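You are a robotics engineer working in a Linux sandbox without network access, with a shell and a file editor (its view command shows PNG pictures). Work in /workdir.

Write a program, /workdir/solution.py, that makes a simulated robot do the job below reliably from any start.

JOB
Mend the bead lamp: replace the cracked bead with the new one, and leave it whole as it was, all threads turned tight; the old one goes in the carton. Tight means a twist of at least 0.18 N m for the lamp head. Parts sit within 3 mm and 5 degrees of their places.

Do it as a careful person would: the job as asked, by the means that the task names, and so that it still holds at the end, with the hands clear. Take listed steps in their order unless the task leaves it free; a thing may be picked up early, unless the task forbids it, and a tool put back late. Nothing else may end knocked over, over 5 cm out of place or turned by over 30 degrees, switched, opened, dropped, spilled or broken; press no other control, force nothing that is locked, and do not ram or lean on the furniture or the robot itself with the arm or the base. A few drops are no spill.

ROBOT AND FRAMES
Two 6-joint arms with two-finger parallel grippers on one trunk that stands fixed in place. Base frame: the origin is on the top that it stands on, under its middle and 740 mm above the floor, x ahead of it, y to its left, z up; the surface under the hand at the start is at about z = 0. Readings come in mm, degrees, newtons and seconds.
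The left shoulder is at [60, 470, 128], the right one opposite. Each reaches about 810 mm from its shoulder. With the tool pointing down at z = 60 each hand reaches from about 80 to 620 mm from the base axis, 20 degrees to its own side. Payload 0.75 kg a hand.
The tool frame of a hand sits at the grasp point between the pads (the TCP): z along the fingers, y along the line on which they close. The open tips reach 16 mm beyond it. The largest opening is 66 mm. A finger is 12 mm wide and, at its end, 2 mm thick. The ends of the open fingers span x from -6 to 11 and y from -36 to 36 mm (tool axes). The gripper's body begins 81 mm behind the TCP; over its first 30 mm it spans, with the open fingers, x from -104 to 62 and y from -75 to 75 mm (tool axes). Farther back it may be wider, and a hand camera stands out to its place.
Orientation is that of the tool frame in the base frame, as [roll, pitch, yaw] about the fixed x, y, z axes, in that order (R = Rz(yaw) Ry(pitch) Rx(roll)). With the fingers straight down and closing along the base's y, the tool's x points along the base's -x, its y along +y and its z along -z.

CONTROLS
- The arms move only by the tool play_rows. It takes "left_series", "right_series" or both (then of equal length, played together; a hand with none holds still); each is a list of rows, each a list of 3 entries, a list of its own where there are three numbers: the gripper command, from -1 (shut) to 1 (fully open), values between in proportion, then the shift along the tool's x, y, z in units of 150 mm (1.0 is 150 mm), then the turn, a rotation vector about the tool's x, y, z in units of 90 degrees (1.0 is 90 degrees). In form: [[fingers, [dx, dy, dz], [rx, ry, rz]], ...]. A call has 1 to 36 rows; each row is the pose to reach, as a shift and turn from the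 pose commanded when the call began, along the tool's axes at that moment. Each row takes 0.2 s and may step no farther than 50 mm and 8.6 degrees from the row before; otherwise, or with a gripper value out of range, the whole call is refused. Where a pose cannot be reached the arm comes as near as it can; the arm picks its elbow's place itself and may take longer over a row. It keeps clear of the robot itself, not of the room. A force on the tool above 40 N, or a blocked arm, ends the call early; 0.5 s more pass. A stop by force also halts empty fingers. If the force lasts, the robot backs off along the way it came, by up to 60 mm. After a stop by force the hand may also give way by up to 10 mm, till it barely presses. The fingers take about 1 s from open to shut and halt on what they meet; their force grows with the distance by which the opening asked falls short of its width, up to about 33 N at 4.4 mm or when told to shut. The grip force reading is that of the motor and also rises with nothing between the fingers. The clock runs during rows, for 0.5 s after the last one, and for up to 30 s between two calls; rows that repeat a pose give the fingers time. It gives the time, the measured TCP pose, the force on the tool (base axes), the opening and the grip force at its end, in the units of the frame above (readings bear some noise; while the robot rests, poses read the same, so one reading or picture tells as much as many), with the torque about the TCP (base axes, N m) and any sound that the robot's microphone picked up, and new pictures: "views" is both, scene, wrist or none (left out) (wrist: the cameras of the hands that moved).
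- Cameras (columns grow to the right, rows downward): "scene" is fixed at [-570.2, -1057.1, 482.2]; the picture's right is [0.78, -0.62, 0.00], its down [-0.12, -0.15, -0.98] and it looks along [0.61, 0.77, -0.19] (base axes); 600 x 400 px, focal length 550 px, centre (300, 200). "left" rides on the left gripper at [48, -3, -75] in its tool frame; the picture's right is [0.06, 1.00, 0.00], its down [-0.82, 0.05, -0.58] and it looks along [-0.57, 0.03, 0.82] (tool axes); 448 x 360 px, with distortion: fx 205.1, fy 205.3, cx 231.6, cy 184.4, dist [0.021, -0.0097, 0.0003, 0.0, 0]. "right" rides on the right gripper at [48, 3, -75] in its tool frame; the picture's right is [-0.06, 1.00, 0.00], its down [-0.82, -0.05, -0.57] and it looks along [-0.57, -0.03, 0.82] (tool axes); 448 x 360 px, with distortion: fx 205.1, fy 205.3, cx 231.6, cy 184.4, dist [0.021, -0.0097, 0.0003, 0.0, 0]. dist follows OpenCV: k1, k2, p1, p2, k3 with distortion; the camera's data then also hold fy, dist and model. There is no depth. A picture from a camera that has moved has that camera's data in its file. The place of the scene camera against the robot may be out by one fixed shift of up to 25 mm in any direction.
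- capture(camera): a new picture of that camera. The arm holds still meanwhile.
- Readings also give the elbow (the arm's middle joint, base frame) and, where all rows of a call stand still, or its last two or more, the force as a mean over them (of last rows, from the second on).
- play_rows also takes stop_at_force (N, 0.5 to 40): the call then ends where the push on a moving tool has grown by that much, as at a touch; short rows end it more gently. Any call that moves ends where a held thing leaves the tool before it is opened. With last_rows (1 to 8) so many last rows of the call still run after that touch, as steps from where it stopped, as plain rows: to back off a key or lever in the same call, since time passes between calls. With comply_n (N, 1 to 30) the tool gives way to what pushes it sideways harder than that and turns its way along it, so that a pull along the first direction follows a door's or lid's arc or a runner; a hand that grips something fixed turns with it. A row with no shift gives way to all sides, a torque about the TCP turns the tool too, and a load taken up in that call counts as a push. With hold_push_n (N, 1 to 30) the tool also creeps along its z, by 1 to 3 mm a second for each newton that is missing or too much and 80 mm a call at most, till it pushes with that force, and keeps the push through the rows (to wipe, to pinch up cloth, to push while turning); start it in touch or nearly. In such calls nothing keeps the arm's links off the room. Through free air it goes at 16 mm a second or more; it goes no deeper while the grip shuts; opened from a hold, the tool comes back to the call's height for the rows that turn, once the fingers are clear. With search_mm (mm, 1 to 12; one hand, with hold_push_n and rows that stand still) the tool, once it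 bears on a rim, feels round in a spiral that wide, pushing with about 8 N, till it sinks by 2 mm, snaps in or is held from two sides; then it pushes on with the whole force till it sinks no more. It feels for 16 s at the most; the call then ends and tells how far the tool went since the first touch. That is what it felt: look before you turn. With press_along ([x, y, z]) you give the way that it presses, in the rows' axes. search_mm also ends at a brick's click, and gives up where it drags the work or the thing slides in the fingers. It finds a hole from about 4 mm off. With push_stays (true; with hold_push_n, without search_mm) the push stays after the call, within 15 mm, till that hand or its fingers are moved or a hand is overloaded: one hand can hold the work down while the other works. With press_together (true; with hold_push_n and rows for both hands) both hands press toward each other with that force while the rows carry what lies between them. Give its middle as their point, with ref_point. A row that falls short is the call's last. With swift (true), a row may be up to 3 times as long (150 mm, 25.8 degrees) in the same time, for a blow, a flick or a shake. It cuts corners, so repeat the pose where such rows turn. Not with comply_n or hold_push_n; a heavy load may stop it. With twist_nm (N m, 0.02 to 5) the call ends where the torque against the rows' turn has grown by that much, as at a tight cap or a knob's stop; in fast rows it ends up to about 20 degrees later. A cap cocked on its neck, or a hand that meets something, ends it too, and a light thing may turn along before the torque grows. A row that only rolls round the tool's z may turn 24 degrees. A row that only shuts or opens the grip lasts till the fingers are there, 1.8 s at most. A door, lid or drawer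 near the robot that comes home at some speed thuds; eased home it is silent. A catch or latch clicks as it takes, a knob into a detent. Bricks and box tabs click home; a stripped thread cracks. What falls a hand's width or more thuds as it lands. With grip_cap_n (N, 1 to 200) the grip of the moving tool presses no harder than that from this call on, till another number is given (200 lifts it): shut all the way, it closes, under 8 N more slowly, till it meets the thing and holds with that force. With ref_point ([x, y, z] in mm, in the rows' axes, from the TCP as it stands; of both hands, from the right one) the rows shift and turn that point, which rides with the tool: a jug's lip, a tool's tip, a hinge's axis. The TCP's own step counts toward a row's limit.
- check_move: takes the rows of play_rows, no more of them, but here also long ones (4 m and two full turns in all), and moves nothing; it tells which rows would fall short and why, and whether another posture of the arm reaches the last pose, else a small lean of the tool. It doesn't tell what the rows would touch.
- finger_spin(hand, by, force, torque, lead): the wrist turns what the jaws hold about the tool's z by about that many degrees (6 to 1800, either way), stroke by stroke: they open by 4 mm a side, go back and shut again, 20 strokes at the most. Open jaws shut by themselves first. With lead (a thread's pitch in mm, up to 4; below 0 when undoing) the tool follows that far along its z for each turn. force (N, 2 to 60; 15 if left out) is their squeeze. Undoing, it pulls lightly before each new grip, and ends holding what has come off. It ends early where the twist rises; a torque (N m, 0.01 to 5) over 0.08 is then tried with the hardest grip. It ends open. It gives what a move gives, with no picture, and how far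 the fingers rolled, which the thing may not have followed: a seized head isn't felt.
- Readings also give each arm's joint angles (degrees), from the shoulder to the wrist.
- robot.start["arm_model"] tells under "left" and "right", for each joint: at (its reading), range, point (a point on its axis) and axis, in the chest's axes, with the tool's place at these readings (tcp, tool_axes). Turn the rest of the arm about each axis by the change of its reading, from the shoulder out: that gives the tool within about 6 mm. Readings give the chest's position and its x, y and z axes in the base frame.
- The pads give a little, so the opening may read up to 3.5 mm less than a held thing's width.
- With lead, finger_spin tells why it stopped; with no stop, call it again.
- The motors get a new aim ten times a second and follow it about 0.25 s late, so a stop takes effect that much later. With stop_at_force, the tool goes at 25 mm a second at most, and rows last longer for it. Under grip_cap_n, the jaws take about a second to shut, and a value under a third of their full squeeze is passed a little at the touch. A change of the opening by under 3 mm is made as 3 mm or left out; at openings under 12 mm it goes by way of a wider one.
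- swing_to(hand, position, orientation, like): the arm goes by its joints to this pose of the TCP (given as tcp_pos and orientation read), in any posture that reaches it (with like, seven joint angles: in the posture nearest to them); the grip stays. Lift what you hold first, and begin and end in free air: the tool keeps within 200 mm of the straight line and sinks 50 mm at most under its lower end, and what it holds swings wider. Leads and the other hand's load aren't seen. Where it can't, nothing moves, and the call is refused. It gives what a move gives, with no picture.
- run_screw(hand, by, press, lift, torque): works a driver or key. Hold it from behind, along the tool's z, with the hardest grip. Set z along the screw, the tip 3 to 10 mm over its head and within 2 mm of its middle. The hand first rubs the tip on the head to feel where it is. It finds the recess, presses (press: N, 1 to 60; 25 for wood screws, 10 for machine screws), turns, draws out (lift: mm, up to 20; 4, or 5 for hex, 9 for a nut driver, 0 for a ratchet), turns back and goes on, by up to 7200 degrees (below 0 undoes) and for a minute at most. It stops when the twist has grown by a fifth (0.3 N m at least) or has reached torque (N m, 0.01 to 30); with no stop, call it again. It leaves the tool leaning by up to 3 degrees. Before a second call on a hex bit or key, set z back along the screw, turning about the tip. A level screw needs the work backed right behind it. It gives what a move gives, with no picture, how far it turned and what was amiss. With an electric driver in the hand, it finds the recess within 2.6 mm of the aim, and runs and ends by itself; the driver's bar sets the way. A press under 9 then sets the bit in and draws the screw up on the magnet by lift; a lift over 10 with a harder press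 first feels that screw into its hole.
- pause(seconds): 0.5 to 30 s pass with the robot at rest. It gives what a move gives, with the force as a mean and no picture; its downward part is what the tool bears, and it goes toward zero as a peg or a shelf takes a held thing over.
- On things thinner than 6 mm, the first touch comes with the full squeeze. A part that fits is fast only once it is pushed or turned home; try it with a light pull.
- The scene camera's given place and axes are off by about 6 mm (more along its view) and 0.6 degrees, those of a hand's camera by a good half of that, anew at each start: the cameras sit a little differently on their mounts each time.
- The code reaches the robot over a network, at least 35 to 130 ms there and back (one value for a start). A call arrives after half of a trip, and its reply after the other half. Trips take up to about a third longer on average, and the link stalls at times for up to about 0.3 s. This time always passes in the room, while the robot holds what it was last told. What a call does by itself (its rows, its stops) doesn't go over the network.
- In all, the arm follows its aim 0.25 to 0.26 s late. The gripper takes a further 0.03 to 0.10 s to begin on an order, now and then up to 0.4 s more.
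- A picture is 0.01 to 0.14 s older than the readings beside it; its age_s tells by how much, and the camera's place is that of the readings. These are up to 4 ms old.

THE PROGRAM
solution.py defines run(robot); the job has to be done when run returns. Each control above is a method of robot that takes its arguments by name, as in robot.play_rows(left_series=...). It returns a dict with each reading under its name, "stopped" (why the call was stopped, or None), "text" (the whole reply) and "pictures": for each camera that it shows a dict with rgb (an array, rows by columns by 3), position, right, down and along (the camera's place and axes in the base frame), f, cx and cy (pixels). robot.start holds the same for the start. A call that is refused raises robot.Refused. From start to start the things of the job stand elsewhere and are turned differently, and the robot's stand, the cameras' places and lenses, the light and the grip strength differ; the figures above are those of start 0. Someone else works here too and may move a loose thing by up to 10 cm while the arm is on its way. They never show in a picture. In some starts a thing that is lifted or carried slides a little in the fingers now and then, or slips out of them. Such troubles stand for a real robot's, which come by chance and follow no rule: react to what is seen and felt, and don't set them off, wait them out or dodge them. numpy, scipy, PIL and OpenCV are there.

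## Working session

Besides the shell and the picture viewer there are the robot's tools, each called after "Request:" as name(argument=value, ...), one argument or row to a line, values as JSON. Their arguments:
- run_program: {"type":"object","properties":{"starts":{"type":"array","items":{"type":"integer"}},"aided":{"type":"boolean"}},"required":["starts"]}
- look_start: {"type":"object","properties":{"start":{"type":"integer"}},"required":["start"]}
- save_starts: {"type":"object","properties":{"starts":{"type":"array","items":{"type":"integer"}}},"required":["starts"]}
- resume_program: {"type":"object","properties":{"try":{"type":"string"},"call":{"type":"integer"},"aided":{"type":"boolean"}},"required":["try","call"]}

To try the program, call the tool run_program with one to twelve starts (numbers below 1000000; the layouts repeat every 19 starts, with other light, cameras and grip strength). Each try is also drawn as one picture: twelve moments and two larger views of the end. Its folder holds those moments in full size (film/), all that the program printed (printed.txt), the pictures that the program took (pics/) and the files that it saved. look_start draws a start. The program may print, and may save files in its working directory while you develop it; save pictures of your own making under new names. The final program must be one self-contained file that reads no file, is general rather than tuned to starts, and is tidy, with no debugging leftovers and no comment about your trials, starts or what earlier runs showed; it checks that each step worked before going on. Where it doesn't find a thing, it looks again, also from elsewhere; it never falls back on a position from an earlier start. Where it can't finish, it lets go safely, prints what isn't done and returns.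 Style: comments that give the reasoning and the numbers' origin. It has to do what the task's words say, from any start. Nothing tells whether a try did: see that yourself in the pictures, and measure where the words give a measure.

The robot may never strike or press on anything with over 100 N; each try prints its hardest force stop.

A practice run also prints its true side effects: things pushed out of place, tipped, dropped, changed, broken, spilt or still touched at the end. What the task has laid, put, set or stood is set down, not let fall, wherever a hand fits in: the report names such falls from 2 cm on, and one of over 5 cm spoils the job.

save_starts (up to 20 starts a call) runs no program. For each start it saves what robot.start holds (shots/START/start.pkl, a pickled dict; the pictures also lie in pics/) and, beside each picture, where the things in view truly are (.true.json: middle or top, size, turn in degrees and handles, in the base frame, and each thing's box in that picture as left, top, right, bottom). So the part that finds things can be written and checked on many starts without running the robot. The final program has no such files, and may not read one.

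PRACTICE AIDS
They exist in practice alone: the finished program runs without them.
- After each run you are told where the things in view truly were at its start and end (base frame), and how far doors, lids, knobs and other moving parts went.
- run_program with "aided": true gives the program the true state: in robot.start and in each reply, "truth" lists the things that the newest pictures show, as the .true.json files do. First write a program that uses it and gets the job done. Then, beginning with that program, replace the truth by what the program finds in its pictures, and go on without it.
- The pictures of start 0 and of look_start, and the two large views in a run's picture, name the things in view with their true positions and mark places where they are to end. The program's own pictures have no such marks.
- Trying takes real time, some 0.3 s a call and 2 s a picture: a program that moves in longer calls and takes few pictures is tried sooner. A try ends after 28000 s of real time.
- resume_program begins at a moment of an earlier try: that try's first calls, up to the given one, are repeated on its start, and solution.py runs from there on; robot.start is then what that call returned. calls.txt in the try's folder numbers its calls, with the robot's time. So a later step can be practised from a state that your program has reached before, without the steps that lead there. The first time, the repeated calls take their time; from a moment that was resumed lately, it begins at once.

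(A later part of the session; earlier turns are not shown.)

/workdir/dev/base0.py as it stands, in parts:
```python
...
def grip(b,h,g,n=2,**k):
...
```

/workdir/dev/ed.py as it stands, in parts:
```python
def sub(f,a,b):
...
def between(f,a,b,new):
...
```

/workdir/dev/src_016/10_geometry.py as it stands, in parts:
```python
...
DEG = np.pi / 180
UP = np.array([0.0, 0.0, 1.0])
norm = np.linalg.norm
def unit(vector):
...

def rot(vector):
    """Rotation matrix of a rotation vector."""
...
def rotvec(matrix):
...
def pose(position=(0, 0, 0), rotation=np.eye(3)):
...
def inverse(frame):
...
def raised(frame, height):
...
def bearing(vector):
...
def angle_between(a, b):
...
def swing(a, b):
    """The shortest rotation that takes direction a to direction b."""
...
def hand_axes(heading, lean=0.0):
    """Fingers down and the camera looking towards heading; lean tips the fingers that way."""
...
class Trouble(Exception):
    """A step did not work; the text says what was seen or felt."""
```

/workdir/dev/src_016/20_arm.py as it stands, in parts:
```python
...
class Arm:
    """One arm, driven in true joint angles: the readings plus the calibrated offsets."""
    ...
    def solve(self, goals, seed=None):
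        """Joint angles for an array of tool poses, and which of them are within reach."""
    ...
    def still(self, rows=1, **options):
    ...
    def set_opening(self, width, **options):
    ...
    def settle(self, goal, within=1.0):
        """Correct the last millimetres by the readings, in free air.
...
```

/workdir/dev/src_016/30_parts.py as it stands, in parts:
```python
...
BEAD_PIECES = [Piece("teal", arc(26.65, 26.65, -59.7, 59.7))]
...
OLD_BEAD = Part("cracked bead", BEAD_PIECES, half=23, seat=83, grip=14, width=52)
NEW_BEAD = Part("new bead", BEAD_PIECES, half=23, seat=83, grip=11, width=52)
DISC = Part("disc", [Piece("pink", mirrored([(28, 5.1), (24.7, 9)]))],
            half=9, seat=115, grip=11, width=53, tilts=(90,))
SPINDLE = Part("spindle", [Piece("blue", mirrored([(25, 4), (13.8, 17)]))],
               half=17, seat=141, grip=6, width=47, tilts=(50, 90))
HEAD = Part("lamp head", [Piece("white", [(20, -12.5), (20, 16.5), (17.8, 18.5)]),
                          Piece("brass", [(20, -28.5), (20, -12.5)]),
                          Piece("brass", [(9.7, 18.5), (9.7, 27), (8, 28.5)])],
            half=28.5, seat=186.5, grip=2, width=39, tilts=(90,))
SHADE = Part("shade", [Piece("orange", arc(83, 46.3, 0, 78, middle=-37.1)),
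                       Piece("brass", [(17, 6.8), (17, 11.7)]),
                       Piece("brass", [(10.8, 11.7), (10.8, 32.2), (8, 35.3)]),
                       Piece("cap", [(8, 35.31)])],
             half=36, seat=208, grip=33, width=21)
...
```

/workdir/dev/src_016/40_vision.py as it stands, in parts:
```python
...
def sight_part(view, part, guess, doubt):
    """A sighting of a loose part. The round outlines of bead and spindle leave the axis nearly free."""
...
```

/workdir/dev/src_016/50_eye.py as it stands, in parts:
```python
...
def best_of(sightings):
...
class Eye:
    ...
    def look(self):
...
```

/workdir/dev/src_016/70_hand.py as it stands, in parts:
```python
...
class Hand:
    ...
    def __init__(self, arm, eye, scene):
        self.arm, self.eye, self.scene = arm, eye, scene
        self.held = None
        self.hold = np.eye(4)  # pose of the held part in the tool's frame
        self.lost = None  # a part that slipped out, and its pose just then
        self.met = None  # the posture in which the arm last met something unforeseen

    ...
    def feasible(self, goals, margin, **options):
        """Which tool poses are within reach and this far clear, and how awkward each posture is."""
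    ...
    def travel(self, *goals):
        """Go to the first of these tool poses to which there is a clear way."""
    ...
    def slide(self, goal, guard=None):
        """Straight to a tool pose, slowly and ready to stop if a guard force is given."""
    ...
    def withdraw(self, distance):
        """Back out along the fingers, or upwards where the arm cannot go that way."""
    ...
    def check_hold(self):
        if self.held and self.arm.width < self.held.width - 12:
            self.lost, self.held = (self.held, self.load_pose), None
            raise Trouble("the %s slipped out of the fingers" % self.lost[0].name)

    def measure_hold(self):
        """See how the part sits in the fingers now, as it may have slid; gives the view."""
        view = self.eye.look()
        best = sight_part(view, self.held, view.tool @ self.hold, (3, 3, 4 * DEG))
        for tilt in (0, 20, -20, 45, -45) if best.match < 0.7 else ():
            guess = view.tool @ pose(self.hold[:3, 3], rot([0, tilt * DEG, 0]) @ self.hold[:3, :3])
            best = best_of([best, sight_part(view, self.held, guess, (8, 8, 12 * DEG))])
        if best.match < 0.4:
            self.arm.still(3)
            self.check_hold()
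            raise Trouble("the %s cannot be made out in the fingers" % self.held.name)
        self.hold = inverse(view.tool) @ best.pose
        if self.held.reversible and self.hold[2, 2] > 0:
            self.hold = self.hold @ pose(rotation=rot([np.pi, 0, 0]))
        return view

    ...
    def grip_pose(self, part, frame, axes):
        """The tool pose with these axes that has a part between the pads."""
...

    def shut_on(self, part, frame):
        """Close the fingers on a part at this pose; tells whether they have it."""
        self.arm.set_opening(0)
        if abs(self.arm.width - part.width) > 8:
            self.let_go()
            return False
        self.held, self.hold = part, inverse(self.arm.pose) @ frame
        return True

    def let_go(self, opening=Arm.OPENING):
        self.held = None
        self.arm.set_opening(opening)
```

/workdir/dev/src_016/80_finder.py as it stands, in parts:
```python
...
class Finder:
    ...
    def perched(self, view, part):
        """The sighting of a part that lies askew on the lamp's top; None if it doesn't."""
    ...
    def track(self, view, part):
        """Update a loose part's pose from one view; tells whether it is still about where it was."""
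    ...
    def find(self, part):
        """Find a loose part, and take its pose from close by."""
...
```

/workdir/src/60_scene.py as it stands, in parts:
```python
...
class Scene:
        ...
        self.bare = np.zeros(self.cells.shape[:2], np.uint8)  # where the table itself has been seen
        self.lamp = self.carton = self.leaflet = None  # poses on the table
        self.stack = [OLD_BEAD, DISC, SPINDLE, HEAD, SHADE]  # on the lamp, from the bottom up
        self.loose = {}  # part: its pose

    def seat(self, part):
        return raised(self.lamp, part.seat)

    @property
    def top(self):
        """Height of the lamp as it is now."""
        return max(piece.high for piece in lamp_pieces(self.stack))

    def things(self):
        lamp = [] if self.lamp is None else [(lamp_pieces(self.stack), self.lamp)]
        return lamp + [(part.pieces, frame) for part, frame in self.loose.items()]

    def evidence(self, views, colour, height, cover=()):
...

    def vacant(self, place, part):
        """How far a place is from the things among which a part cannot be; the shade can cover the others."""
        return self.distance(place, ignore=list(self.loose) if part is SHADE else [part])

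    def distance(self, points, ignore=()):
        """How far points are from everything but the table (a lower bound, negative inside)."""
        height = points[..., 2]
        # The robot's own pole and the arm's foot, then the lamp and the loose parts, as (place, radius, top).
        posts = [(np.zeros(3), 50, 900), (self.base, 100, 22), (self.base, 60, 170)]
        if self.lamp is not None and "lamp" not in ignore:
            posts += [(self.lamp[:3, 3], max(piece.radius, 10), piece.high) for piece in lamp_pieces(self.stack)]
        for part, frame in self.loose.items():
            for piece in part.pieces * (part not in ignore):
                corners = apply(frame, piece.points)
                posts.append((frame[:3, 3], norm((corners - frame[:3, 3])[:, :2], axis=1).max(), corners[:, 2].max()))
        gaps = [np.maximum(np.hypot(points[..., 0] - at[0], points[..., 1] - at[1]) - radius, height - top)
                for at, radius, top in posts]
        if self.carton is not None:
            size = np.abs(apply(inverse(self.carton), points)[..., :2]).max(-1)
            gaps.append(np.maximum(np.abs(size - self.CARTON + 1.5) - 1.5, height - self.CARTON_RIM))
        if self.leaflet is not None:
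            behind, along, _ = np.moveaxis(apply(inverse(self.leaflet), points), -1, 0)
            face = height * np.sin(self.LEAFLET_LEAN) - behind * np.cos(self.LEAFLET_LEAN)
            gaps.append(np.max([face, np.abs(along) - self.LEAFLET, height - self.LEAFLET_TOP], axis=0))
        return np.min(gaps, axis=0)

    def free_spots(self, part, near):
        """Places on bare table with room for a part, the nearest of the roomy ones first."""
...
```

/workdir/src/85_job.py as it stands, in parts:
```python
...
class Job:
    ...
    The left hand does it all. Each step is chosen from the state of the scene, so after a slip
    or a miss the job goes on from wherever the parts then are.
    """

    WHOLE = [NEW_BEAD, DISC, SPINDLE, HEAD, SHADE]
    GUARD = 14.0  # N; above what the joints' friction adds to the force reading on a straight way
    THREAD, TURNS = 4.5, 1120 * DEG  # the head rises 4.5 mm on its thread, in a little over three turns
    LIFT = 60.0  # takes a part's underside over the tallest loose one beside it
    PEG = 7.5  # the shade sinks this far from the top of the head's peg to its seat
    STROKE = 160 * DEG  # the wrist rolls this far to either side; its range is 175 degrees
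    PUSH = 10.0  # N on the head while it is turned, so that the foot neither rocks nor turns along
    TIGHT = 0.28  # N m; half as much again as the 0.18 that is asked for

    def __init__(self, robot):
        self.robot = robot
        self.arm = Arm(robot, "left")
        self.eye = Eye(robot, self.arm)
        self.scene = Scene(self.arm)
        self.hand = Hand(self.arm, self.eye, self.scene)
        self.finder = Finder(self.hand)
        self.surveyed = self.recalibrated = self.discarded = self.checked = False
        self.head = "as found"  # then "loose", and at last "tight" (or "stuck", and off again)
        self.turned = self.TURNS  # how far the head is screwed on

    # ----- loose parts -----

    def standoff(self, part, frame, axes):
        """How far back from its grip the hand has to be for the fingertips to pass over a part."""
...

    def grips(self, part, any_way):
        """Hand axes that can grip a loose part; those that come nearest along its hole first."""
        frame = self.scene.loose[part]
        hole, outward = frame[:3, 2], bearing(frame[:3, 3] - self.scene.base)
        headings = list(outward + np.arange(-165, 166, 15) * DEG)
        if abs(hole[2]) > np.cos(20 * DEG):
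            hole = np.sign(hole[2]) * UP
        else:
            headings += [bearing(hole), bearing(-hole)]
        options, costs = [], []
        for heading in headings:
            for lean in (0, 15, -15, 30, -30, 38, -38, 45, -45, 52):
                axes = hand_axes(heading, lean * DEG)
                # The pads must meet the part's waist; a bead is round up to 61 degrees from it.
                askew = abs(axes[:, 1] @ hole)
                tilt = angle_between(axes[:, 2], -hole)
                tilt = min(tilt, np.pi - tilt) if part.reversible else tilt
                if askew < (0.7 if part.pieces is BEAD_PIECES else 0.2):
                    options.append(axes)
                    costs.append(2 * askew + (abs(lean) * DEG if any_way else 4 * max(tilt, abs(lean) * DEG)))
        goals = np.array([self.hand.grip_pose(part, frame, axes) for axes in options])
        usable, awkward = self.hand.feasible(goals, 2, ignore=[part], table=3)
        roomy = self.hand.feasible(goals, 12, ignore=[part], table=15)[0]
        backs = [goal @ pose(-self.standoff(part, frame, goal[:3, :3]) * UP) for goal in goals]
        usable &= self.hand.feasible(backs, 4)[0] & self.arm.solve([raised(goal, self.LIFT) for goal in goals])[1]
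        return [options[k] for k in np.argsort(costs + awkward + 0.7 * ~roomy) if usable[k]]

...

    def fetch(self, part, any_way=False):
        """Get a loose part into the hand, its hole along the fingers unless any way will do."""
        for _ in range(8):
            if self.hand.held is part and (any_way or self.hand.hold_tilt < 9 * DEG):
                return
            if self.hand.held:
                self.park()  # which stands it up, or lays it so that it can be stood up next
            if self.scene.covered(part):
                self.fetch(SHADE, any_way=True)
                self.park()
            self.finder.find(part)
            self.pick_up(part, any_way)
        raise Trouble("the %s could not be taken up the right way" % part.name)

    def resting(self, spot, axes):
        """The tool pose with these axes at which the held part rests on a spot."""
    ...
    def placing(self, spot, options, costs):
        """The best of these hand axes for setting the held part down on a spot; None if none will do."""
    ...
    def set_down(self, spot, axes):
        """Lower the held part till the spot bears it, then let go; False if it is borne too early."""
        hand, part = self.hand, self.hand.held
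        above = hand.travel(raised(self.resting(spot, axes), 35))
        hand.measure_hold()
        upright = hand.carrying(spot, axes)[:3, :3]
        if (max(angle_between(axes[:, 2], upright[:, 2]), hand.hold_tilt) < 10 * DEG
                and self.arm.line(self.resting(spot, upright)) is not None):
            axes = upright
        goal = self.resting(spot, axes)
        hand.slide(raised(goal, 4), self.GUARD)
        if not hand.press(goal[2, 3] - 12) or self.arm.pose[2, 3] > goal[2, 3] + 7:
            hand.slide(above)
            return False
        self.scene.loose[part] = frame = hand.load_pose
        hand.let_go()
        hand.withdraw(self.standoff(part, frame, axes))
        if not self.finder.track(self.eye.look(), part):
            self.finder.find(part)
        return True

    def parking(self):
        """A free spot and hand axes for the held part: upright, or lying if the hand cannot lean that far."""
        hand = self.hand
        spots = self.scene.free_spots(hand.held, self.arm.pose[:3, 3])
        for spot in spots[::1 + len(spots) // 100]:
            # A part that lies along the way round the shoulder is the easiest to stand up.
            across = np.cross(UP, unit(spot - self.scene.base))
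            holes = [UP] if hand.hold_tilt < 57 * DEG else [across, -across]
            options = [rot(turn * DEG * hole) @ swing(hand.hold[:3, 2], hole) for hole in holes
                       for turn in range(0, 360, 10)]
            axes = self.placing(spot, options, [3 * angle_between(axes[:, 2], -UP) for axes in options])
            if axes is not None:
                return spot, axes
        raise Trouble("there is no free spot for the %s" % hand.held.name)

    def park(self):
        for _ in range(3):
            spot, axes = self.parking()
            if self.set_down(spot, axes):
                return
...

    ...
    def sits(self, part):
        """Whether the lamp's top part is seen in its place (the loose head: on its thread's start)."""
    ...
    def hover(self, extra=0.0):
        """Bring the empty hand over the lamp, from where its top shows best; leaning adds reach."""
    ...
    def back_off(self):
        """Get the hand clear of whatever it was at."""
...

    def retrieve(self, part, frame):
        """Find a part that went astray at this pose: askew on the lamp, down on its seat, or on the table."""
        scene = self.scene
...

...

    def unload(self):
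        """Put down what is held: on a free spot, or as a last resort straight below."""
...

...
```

```bash
cd /workdir && cat > /tmp/e.py <<'EOF'
exec(open('/workdir/dev/ed.py').read())
between('60_scene.py','    def vacant(self','    def distance(','''    def vacant(self, place, part):
        """How far a place is from the fixed things, and from the loose ones that could be taken for this part."""
        colours = {piece.colour for piece in part.pieces if piece.radius > part.radius / 3}
        return self.distance(place, ignore=[other for other in self.loose if other is part
                                            or not any(piece.colour in colours for piece in other.pieces)])

''')
sub('70_hand.py','''        self.hold = np.eye(4)  # pose of the held part in the tool's frame
''','''        self.hold = np.eye(4)  # pose of the held part in the tool's frame
        self.span = 0.0  # the opening at which the fingers met it
''')
sub('70_hand.py','self.arm.width < self.held.width - 12','self.arm.width < self.span - 12')
between('70_hand.py','    def measure_hold(self','    @property\n    def hold_tilt','''    def measure_hold(self, needed=True):
        """See how the part sits in the fingers now, as it may have slid; gives the view."""
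        view = self.eye.look()
        best = sight_part(view, self.held, view.tool @ self.hold, (3, 3, 4 * DEG))
        if best.match < 0.7:  # it may have swung about the pads, or turned into line as they shut
            hole = self.hold[:3, 2]
            ways = [rot([0, tilt * DEG, 0]) @ (hole * [1, 0, 1]) for tilt in (0, 20, -20, 45, -45)] + [hole * [0, 1, 0]]
            guesses = [view.tool @ pose(self.hold[:3, 3], swing(hole, way) @ self.hold[:3, :3]) for way in ways]
            best = best_of([best] + [sight_part(view, self.held, guess, (8, 8, 12 * DEG)) for guess in guesses])
        if best.match > 0.4:
            self.hold = inverse(view.tool) @ best.pose
        else:
            self.arm.still(3)
            self.check_hold()
            if needed:
                raise Trouble("the %s cannot be made out in the fingers" % self.held.name)
        if self.held.reversible and self.hold[2, 2] > 0:
            self.hold = self.hold @ pose(rotation=rot([np.pi, 0, 0]))
        return view

''')
between('70_hand.py','    def shut_on(self','    def let_go','''    def shut_on(self, part, frame):
        """Close the fingers on a part at this pose; tells whether they have it, by its waist or its ends."""
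        self.arm.set_opening(0)
        self.hold, self.span = inverse(self.arm.pose) @ frame, self.arm.width
        widths = [part.width] + [2 * part.half] * (abs(self.hold[1, 2]) > 0.2 and part is not SHADE)
        if min(widths) - 8 < self.span < max(widths) + 8:
            self.held = part
        else:
            self.let_go()
        return self.held is part

''')
sub('85_job.py','''        self.turned = self.TURNS  # how far the head is screwed on
''','''        self.turned = self.TURNS  # how far the head is screwed on
        self.missed = []  # hand axes with which the last tries at a loose part failed
''')
between('85_job.py','    def grips(self','    def fetch(self','''    def grips(self, part, frame, any_way=False):
        """Hand axes that can grip a loose part at this pose; those that come nearest along its hole first."""
        hole, outward = frame[:3, 2], bearing(frame[:3, 3] - self.scene.base)
        headings = list(outward + np.arange(-165, 166, 15) * DEG)
        if abs(hole[2]) > np.cos(20 * DEG):
            hole = np.sign(hole[2]) * UP
        else:
            headings += list(bearing(hole) + np.arange(0, 360, 90) * DEG)
        options, costs = [], []
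        for heading in headings:
            for lean in (0, 15, -15, 30, -30, 38, -38, 45, -45, 52):
                axes = hand_axes(heading, lean * DEG)
                askew, tilt = abs(axes[:, 1] @ hole), angle_between(axes[:, 2], -hole)
                tilt = min(tilt, np.pi - tilt) if part.reversible else tilt
                if askew < (0.7 if part.pieces is BEAD_PIECES else 0.2):
                    # The pads meet the part's waist; a bead is round up to 61 degrees from it.
                    cost = 2 * askew + (abs(lean) * DEG if any_way else 4 * max(tilt, abs(lean) * DEG))
                elif np.ptp(part.points @ frame[:3, :3].T @ axes[:, 1]) < Arm.OPENING - 4:
                    # Where it lies against something, any grip will do that gets it into the open.
                    cost = 12 + abs(lean) * DEG + 3 * min(askew, np.sqrt(max(0, 1 - askew ** 2)))
                else:
                    continue
                options.append(axes)
                costs.append(cost)
        goals = np.array([self.hand.grip_pose(part, frame, axes) for axes in options])
        backs = [goal @ pose(-self.standoff(part, frame, goal[:3, :3]) * UP) for goal in goals]
        usable, awkward = self.hand.feasible(goals, 2, ignore=[part], table=3, load=False)
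        usable &= self.hand.feasible(backs, 4, load=False)[0]
        usable &= self.arm.solve([raised(goal, self.LIFT) for goal in goals])[1]
        roomy = self.hand.feasible(goals, 12, ignore=[part], table=15, load=False)[0]
        return [options[k] for k in np.argsort(costs + awkward + 0.7 * ~roomy) if usable[k]]

    def pick_up(self, part, any_way):
        """Grip a loose part and lift it; tells whether that worked."""
        hand, loose = self.hand, self.scene.loose
        options = self.grips(part, loose[part], any_way)
        options.sort(key=lambda axes: sum(norm(rotvec(axes.T @ other)) < 30 * DEG for other in self.missed))
        if not options:
            raise Trouble("the %s lies where the fingers cannot get at it" % part.name)
        back = hand.travel(*[hand.grip_pose(part, loose[part], axes) @ pose(-self.standoff(part, loose[part], axes) * UP)
                             for axes in options[:12]])
        # Someone may have moved it meanwhile: look before going in, and again before shutting.
        if not self.finder.track(self.eye.look(), part):
            return False
        axes = back[:3, :3]
        goal = hand.grip_pose(part, loose[part], axes)
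        arrived = hand.slide(goal, self.GUARD) and norm((self.arm.pose - goal)[:3, 3]) < 15
        if arrived and self.finder.track(self.eye.look(), part):
            self.arm.settle(hand.grip_pose(part, loose[part], axes), 1.8)
            if hand.shut_on(part, loose[part]):
                del loose[part]
                self.missed = []
                hand.slide(raised(self.arm.pose, self.LIFT))
                hand.measure_hold(needed=False)
                return True
        self.missed.append(axes)
        hand.withdraw(max(20, norm((back - self.arm.pose)[:3, 3])))
        return False

''')
sub('85_job.py','''        above = hand.travel(raised(self.resting(spot, axes), 35))
        hand.measure_hold()
''','''        above = hand.travel(raised(self.resting(spot, axes), 35))
        hand.measure_hold(needed=False)
''')
between('85_job.py','    def parking(self','    def park(self','''    def parking(self):
        """A free spot and hand axes for the held part: upright, or else lying so that it can be stood up next."""
        hand, part = self.hand, self.hand.held
        spots = self.scene.free_spots(part, self.arm.pose[:3, 3])
        spots = spots[::1 + len(spots) // 100]
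        ways = [(spot, UP) for spot in spots] * (hand.hold_tilt < self.LEAN)
        if part is not SHADE:  # along the way round the shoulder, the hand can lean to either end
            ways += [(spot, side * np.cross(UP, unit(spot - self.scene.base))) for spot in spots for side in (1, -1)]
        for spot, hole in ways:
            options = [rot(turn * DEG * hole) @ swing(hand.hold[:3, 2], hole) for turn in range(0, 360, 10)]
            axes = self.placing(spot, options, [3 * angle_between(axes[:, 2], -UP) for axes in options])
            if axes is not None:
                frame = self.resting(spot, axes) @ hand.hold
                if hole is UP or any(abs(grip[:, 2] @ hole) > np.cos(self.LEAN) for grip in self.grips(part, frame)[:1]):
                    return spot, axes
        raise Trouble("there is no free spot for the %s" % part.name)

''')
sub('85_job.py','''    PEG = 7.5''','''    LEAN = 55 * DEG  # the most that the hand can lean before its motor housing meets the table
    PEG = 7.5''')
between('85_job.py','    def retrieve(self','    def unload(self','''    def retrieve(self, part, frame, afresh):
        """Find a part that went astray at this pose: askew on the lamp, down on its seat, or on the table."""
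        scene = self.scene
        next_up = [HEAD, SHADE, OLD_BEAD, NEW_BEAD, DISC, SPINDLE]
        # The hand goes on for up to 100 mm before a slip is felt.
        if afresh or norm((frame - scene.lamp)[:2, 3]) < 100:
            self.hover(2 * part.half)
            sighting = self.finder.perched(self.eye.look(), part)
            if sighting:
                scene.loose[part] = sighting.pose
                if not self.pick_up(part, any_way=False):
                    del scene.loose[part]
                    raise Trouble("the %s lies askew on the lamp" % part.name)
                return
            scene.stack.append(part)
            self.hover()
            if self.sits(part):
                return
            scene.stack.pop()
        scene.loose[part] = pose([*frame[:2, 3], part.half])
        self.finder.find(part)

    def recover(self, afresh):
        """After trouble; afresh also puts down what is held, so that the next try has a new grip."""
        hand = self.hand
        self.back_off()
        if hand.lost and not hand.held and hand.lost[0] not in self.scene.stack:
            self.retrieve(*hand.lost, afresh)
        hand.lost = None
        if afresh and hand.held:
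            self.park()

'''.replace("        next_up = [HEAD, SHADE, OLD_BEAD, NEW_BEAD, DISC, SPINDLE]\n",""))
EOF
python3 /tmp/e.py; dev/build.sh; cat dev/truth.py | head -30
```

```text
import pickle,sys,numpy as np
L=pickle.load(open('/workdir/runs/%s/log.pkl'%sys.argv[1],'rb')); a,b=int(sys.argv[2]),int(sys.argv[3]); names=sys.argv[4:]; last={}
for i,(n,k,r) in enumerate(L):
    T=r.get('truth') or []; T=T['things'] if isinstance(T,dict) else T; ch=''
    for t in T:
        if t['name'] in names:
            v=(t.get('centre'),t.get('yaw'),t.get('tilt'))
            if last.get(t['name'])!=v: ch+=' | %s %s y%s t%s'%(t['name'],*v)
            last[t['name']]=v
    if a<=i<=b:
        if 'left_tcp_pos' in r and 'left_series' in k:
            s=k['left_series']; print(i,len(s),s[-1][0],np.round(np.array(s[-1][1])*150,1),np.round(np.array(s[-1][2])*90,1),{x:y for x,y in k.items() if x not in('left_series','press_along')} or '',r['left_tcp_pos'],'F',r['left_wrist_force'],'M',r['left_wrist_torque'][2],'w',r['left_width'],ch)
        elif ch: print(i,n,ch)
```

```bash
cd /workdir && wc -l src/*.py && cat src/10_geometry.py src/20_arm.py
```

```text
   76 src/10_geometry.py
  177 src/20_arm.py
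   81 src/30_parts.py
  299 src/40_vision.py
  132 src/50_eye.py
  146 src/60_scene.py
  269 src/70_hand.py
  194 src/80_finder.py
  570 src/85_job.py
    4 src/90_run.py
 1948 total
import cv2
import numpy as np
from scipy.spatial.transform import Rotation

# ---------------------------------------------------------------------------
# Geometry. Lengths are in mm, angles in radians, poses are 4 x 4 matrices.
# ---------------------------------------------------------------------------

DEG = np.pi / 180
UP = np.array([0.0, 0.0, 1.0])
norm = np.linalg.norm


def unit(vector):
    return vector / norm(vector)


def rot(vector):
    """Rotation matrix of a rotation vector."""
    return cv2.Rodrigues(np.asarray(vector, float))[0]


def rotvec(matrix):
    return Rotation.from_matrix(matrix[..., :3, :3]).as_rotvec()


def pose(position=(0, 0, 0), rotation=np.eye(3)):
    result = np.eye(4)
    result[:3, :3], result[:3, 3] = rotation, position
    return result


def inverse(frame):
    return pose(-frame[:3, 3] @ frame[:3, :3], frame[:3, :3].T)


def apply(frame, points):
    return points @ frame[:3, :3].T + frame[:3, 3]


def raised(frame, height):
    return pose(height * UP) @ frame


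def bearing(vector):
    return np.arctan2(vector[1], vector[0])


def towards(angle):
    return np.array([np.cos(angle), np.sin(angle), 0.0])


def wrapped(angle):
    return (angle + np.pi) % (2 * np.pi) - np.pi


def angle_between(a, b):
    return np.arctan2(norm(np.cross(a, b)), a @ b)


def swing(a, b):
    """The shortest rotation that takes direction a to direction b."""
    normal = np.cross(a, b)
    if norm(normal) < 1e-9:
        normal = np.cross(a, np.eye(3)[np.argmin(np.abs(a))])
    return rot(unit(normal) * angle_between(a, b))


def hand_axes(heading, lean=0.0):
    """Fingers down and the camera looking towards heading; lean tips the fingers that way."""
    return rot(heading * UP) @ rot([0, -lean, 0]) @ np.diag([-1.0, 1.0, -1.0])


class Trouble(Exception):
    """A step did not work; the text says what was seen or felt."""


# ---------------------------------------------------------------------------
# The arm
# ---------------------------------------------------------------------------

class Arm:
    """One arm, driven in true joint angles: the readings plus the calibrated offsets."""

    JOINTS = [0, 1, 3, 4, 5, 6]  # the third entry of the readings is not a joint
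    # Friction makes each joint stop this far short of its command (commanded minus read
    # angle after a move), so every command leads by as much in the direction of travel.
    PLAY = DEG * np.array([0.15, 0.88, 0.42, 0.15, 0.22, 0.2])
    SAG = DEG * np.array([0.0, -0.55, -0.2, 0.0, 0.15, 0.0])  # the same difference, from gravity
    # Longest row: the limits of 50 mm and 8.6 degrees, less room for that lead.
    ROW_MM, ROW_TURN, MAX_ROWS = 34.0, 6.0 * DEG, 36
    OPENING = 66.0

    def __init__(self, robot, side):
        self.robot, self.side = robot, side
        model = robot.start["arm_model"][side]
        chest = pose(robot.start["chest position"], np.transpose(robot.start["chest axes"]))
        self.zero = DEG * np.array(model["at"])[self.JOINTS]
        self.limits = DEG * np.array(model["range"])[self.JOINTS]
        self.pivots = apply(chest, np.array(model["point"])[self.JOINTS])
        self.axes = np.array([unit(chest[:3, :3] @ model["axis"][i]) for i in self.JOINTS])
        self.shoulder = self.pivots[1]
        self.tool = chest @ pose(model["tcp"], rot(rotvec(np.transpose(model["tool_axes"]))))
        self.twists = np.zeros((6, 4, 4))
        for twist, axis, pivot in zip(self.twists, self.axes, self.pivots):
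            twist[:3, :3], twist[:3, 3] = np.cross(np.eye(3), axis), np.cross(pivot, axis)
        self.offsets = np.zeros(6)
        self.lead = np.zeros(6)
        self.fingers = 1.0
        self.take_readings(robot.start)

    def chain(self, q):
        """Tool pose, joint axes and joint pivots for joint angles of shape (..., 6)."""
        frame, axes, pivots = np.eye(4), [], []
        for k, twist in enumerate(self.twists):
            angle = (q[..., k] - self.zero[k])[..., None, None]
            frame = frame @ (np.eye(4) + np.sin(angle) * twist + (1 - np.cos(angle)) * (twist @ twist))
            axes.append(frame[..., :3, :3] @ self.axes[k])
            pivots.append(frame[..., :3, :3] @ self.pivots[k] + frame[..., :3, 3])
        return frame @ self.tool, np.stack(axes, -2), np.stack(pivots, -2)

    def linearise(self, q, goal):
        """Jacobian and pose error; turns count at a lever of 200 mm, the hand's length."""
        tool, axes, pivots = self.chain(q)
        shifts = np.cross(axes, tool[..., None, :3, 3] - pivots)
        turn = rotvec(goal[..., :3, :3] @ np.swapaxes(tool[..., :3, :3], -1, -2))
        error = np.concatenate([goal[..., :3, 3] - tool[..., :3, 3], 200 * turn], -1)
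        return np.concatenate([shifts, 200 * axes], -1), error

    def solve(self, goals, seed=None):
        """Joint angles for an array of tool poses, and which of them are within reach."""
        goals = np.array(goals)
        q = np.tile(DEG * np.array([0, 0, 90, 0, 80, 0]) if seed is None else seed, (len(goals), 1))
        if seed is None:
            out = (goals[:, :3, 3] - 200 * goals[:, :3, 2] - self.shoulder).T
            q[:, 0] = self.axes[0, 2] * bearing(out)
            rest = np.swapaxes(self.chain(q)[0][:, :3, :3], 1, 2) @ goals[:, :3, :3]
            q[:, 5] = (self.axes[5] @ self.tool[:3, 2]) * np.arctan2(-rest[:, 0, 1], rest[:, 1, 1])
        for _ in range(40):
            columns, error = self.linearise(q, goals)
            if np.abs(error).max() < 0.01:
                break
            normal = columns @ np.swapaxes(columns, 1, 2) + 25 * np.eye(6)
            step = np.linalg.solve(normal, columns @ error[..., None])[..., 0]
            q = q + step / np.maximum(1, np.abs(step).max(1, keepdims=True) / 0.3)
        if seed is None:
            q = wrapped(q)
        return q, (np.abs(error).max(1) < 0.1) & self.allowed(q)

    def allowed(self, q):
        """Inside the joint ranges, and away from the straight wrist and the straight elbow."""
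        inside = np.all((q > self.limits[:, 0] + 3 * DEG) & (q < self.limits[:, 1] - 3 * DEG), -1)
        return inside & (q[..., 4] > 12 * DEG) & (q[..., 2] > 20 * DEG)

    def take_readings(self, reply):
        """The joint readings are rounded to 0.1 degree; the tool's reading refines them."""
        side = self.side
        turn = Rotation.from_euler("xyz", reply[side + "_orientation"], degrees=True)
        q = DEG * np.array(reply[side + "_joint angles"])[self.JOINTS]
        columns, error = self.linearise(q, pose(reply[side + "_tcp_pos"], turn.as_matrix()))
        self.read = q + np.linalg.solve(columns @ columns.T + 100 ** 2 * np.eye(6), columns @ error)
        self.width = reply[side + "_width"]
        self.force = np.array(reply[side + "_wrist_force"])
        self.torque = np.array(reply[side + "_wrist_torque"])
        self.stopped = reply.get("stopped") or ""

    @property
    def q(self):
        return self.read + self.offsets

    @property
    def pose(self):
        return self.chain(self.q)[0]

    def play(self, rows, **options):
        """Play rows of (shift, turn) in the tool's axes; tells whether they ran to the end."""
        series = [[self.fingers, [float(x) / 150 for x in shift], [float(x) / (90 * DEG) for x in turn]]
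                  for shift, turn in rows]
        before = self.read
        self.take_readings(self.robot.play_rows(**{self.side + "_series": series}, **options))
        if self.stopped:  # a stop puts the command back to where the tool is
            self.lead = np.zeros(6)
        elif self.fingers > -1:  # with nothing held, a joint moves only towards its command
            travel = self.read - before
            self.lead = np.where(np.abs(travel) > 0.15 * DEG, self.PLAY * np.sign(travel), self.lead)
        return not self.stopped

    def still(self, rows=1, **options):
        return self.play([(np.zeros(3), np.zeros(3))] * rows, **options)

    def set_opening(self, width, **options):
        self.fingers = float(np.clip(2 * width / self.OPENING - 1, -1, 1))
        self.still(**options)

    def follow(self, path, **options):
        """Go through true joint angles, one row each; tells whether the end was reached."""
        for first in range(0, len(path), self.MAX_ROWS):
            before = self.read
            at, command = before, before + self.lead
            origin = inverse(self.chain(command + self.SAG)[0])
            rows = []
            for q in path[first:first + self.MAX_ROWS] - self.offsets:
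                moves = np.abs(q - at) > 0.06 * DEG
                command = np.where(moves, q + self.PLAY * np.sign(q - at), command)
                at = np.where(moves, q, at)
                row = origin @ self.chain(command + self.SAG)[0]
                rows.append((row[:3, 3], rotvec(row)))
            if not self.play(rows, **options):
                return False
            # A joint that has moved trails by its play, whatever the load on it.
            moved = np.abs(self.read - before) > 0.15 * DEG
            self.lead = np.where(moved, command - at, np.clip(command - self.read, -self.PLAY, self.PLAY))
        return True

    def paced(self, way, pace=1.0):
        """Rows along a finely sampled way, eased at both ends so that nothing overshoots."""
        tools = self.chain(way)[0]
        shifts = norm(np.diff(tools[:, :3, 3], axis=0), axis=1) / self.ROW_MM
        turns = norm(rotvec(tools[1:, :3, :3] @ np.swapaxes(tools[:-1, :3, :3], 1, 2)), axis=1) / self.ROW_TURN
        length = np.r_[0, np.cumsum(np.maximum(shifts, turns) / pace + 1e-9)]
        steps = [0.25]
        while sum(steps) < length[-1]:
            count = len(steps) + 1
            steps = [min(1.0, 0.4 * (k + 1), 0.25 * (count - k)) for k in range(count)]
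        marks = np.cumsum(steps) * length[-1] / sum(steps)
        return np.stack([np.interp(marks, length, way[:, k]) for k in range(6)], 1)

    def line(self, goal, q=None):
        """Joint angles along the straight line from q to a tool pose; None if out of reach."""
        q = self.q if q is None else q
        start = self.chain(q)[0]
        shift, turn = goal[:3, 3] - start[:3, 3], rotvec(goal[:3, :3] @ start[:3, :3].T)
        count = 2 + int(max(norm(shift) / 12, norm(turn) / (6 * DEG)))
        way, reached = self.solve([pose(start[:3, 3] + s * shift, rot(s * turn) @ start[:3, :3])
                                   for s in np.linspace(0, 1, count)], q)
        return way if reached[-1] and np.abs(np.diff(way, axis=0)).max() < 20 * DEG else None

    def straight(self, goal, pace=1.0, **options):
        way = self.line(goal)
        if way is None:
            raise Trouble("the hand cannot reach where it has to go")
        return self.follow(self.paced(way, pace), **options)

    def settle(self, goal, within=1.0):
        """Correct the last millimetres by the readings, in free air.

        Joints that stick and slip leave about 1 mm. Height matters less: it is found by touch.
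        """
        for _ in range(3):
            error = self.pose[:3, 3] - goal[:3, 3]
            tilt = angle_between(self.pose[:3, 2], goal[:3, 2])
            if (norm(error[:2]) < within and abs(error[2]) < 3 and tilt < DEG) or not self.straight(goal):
                break
```

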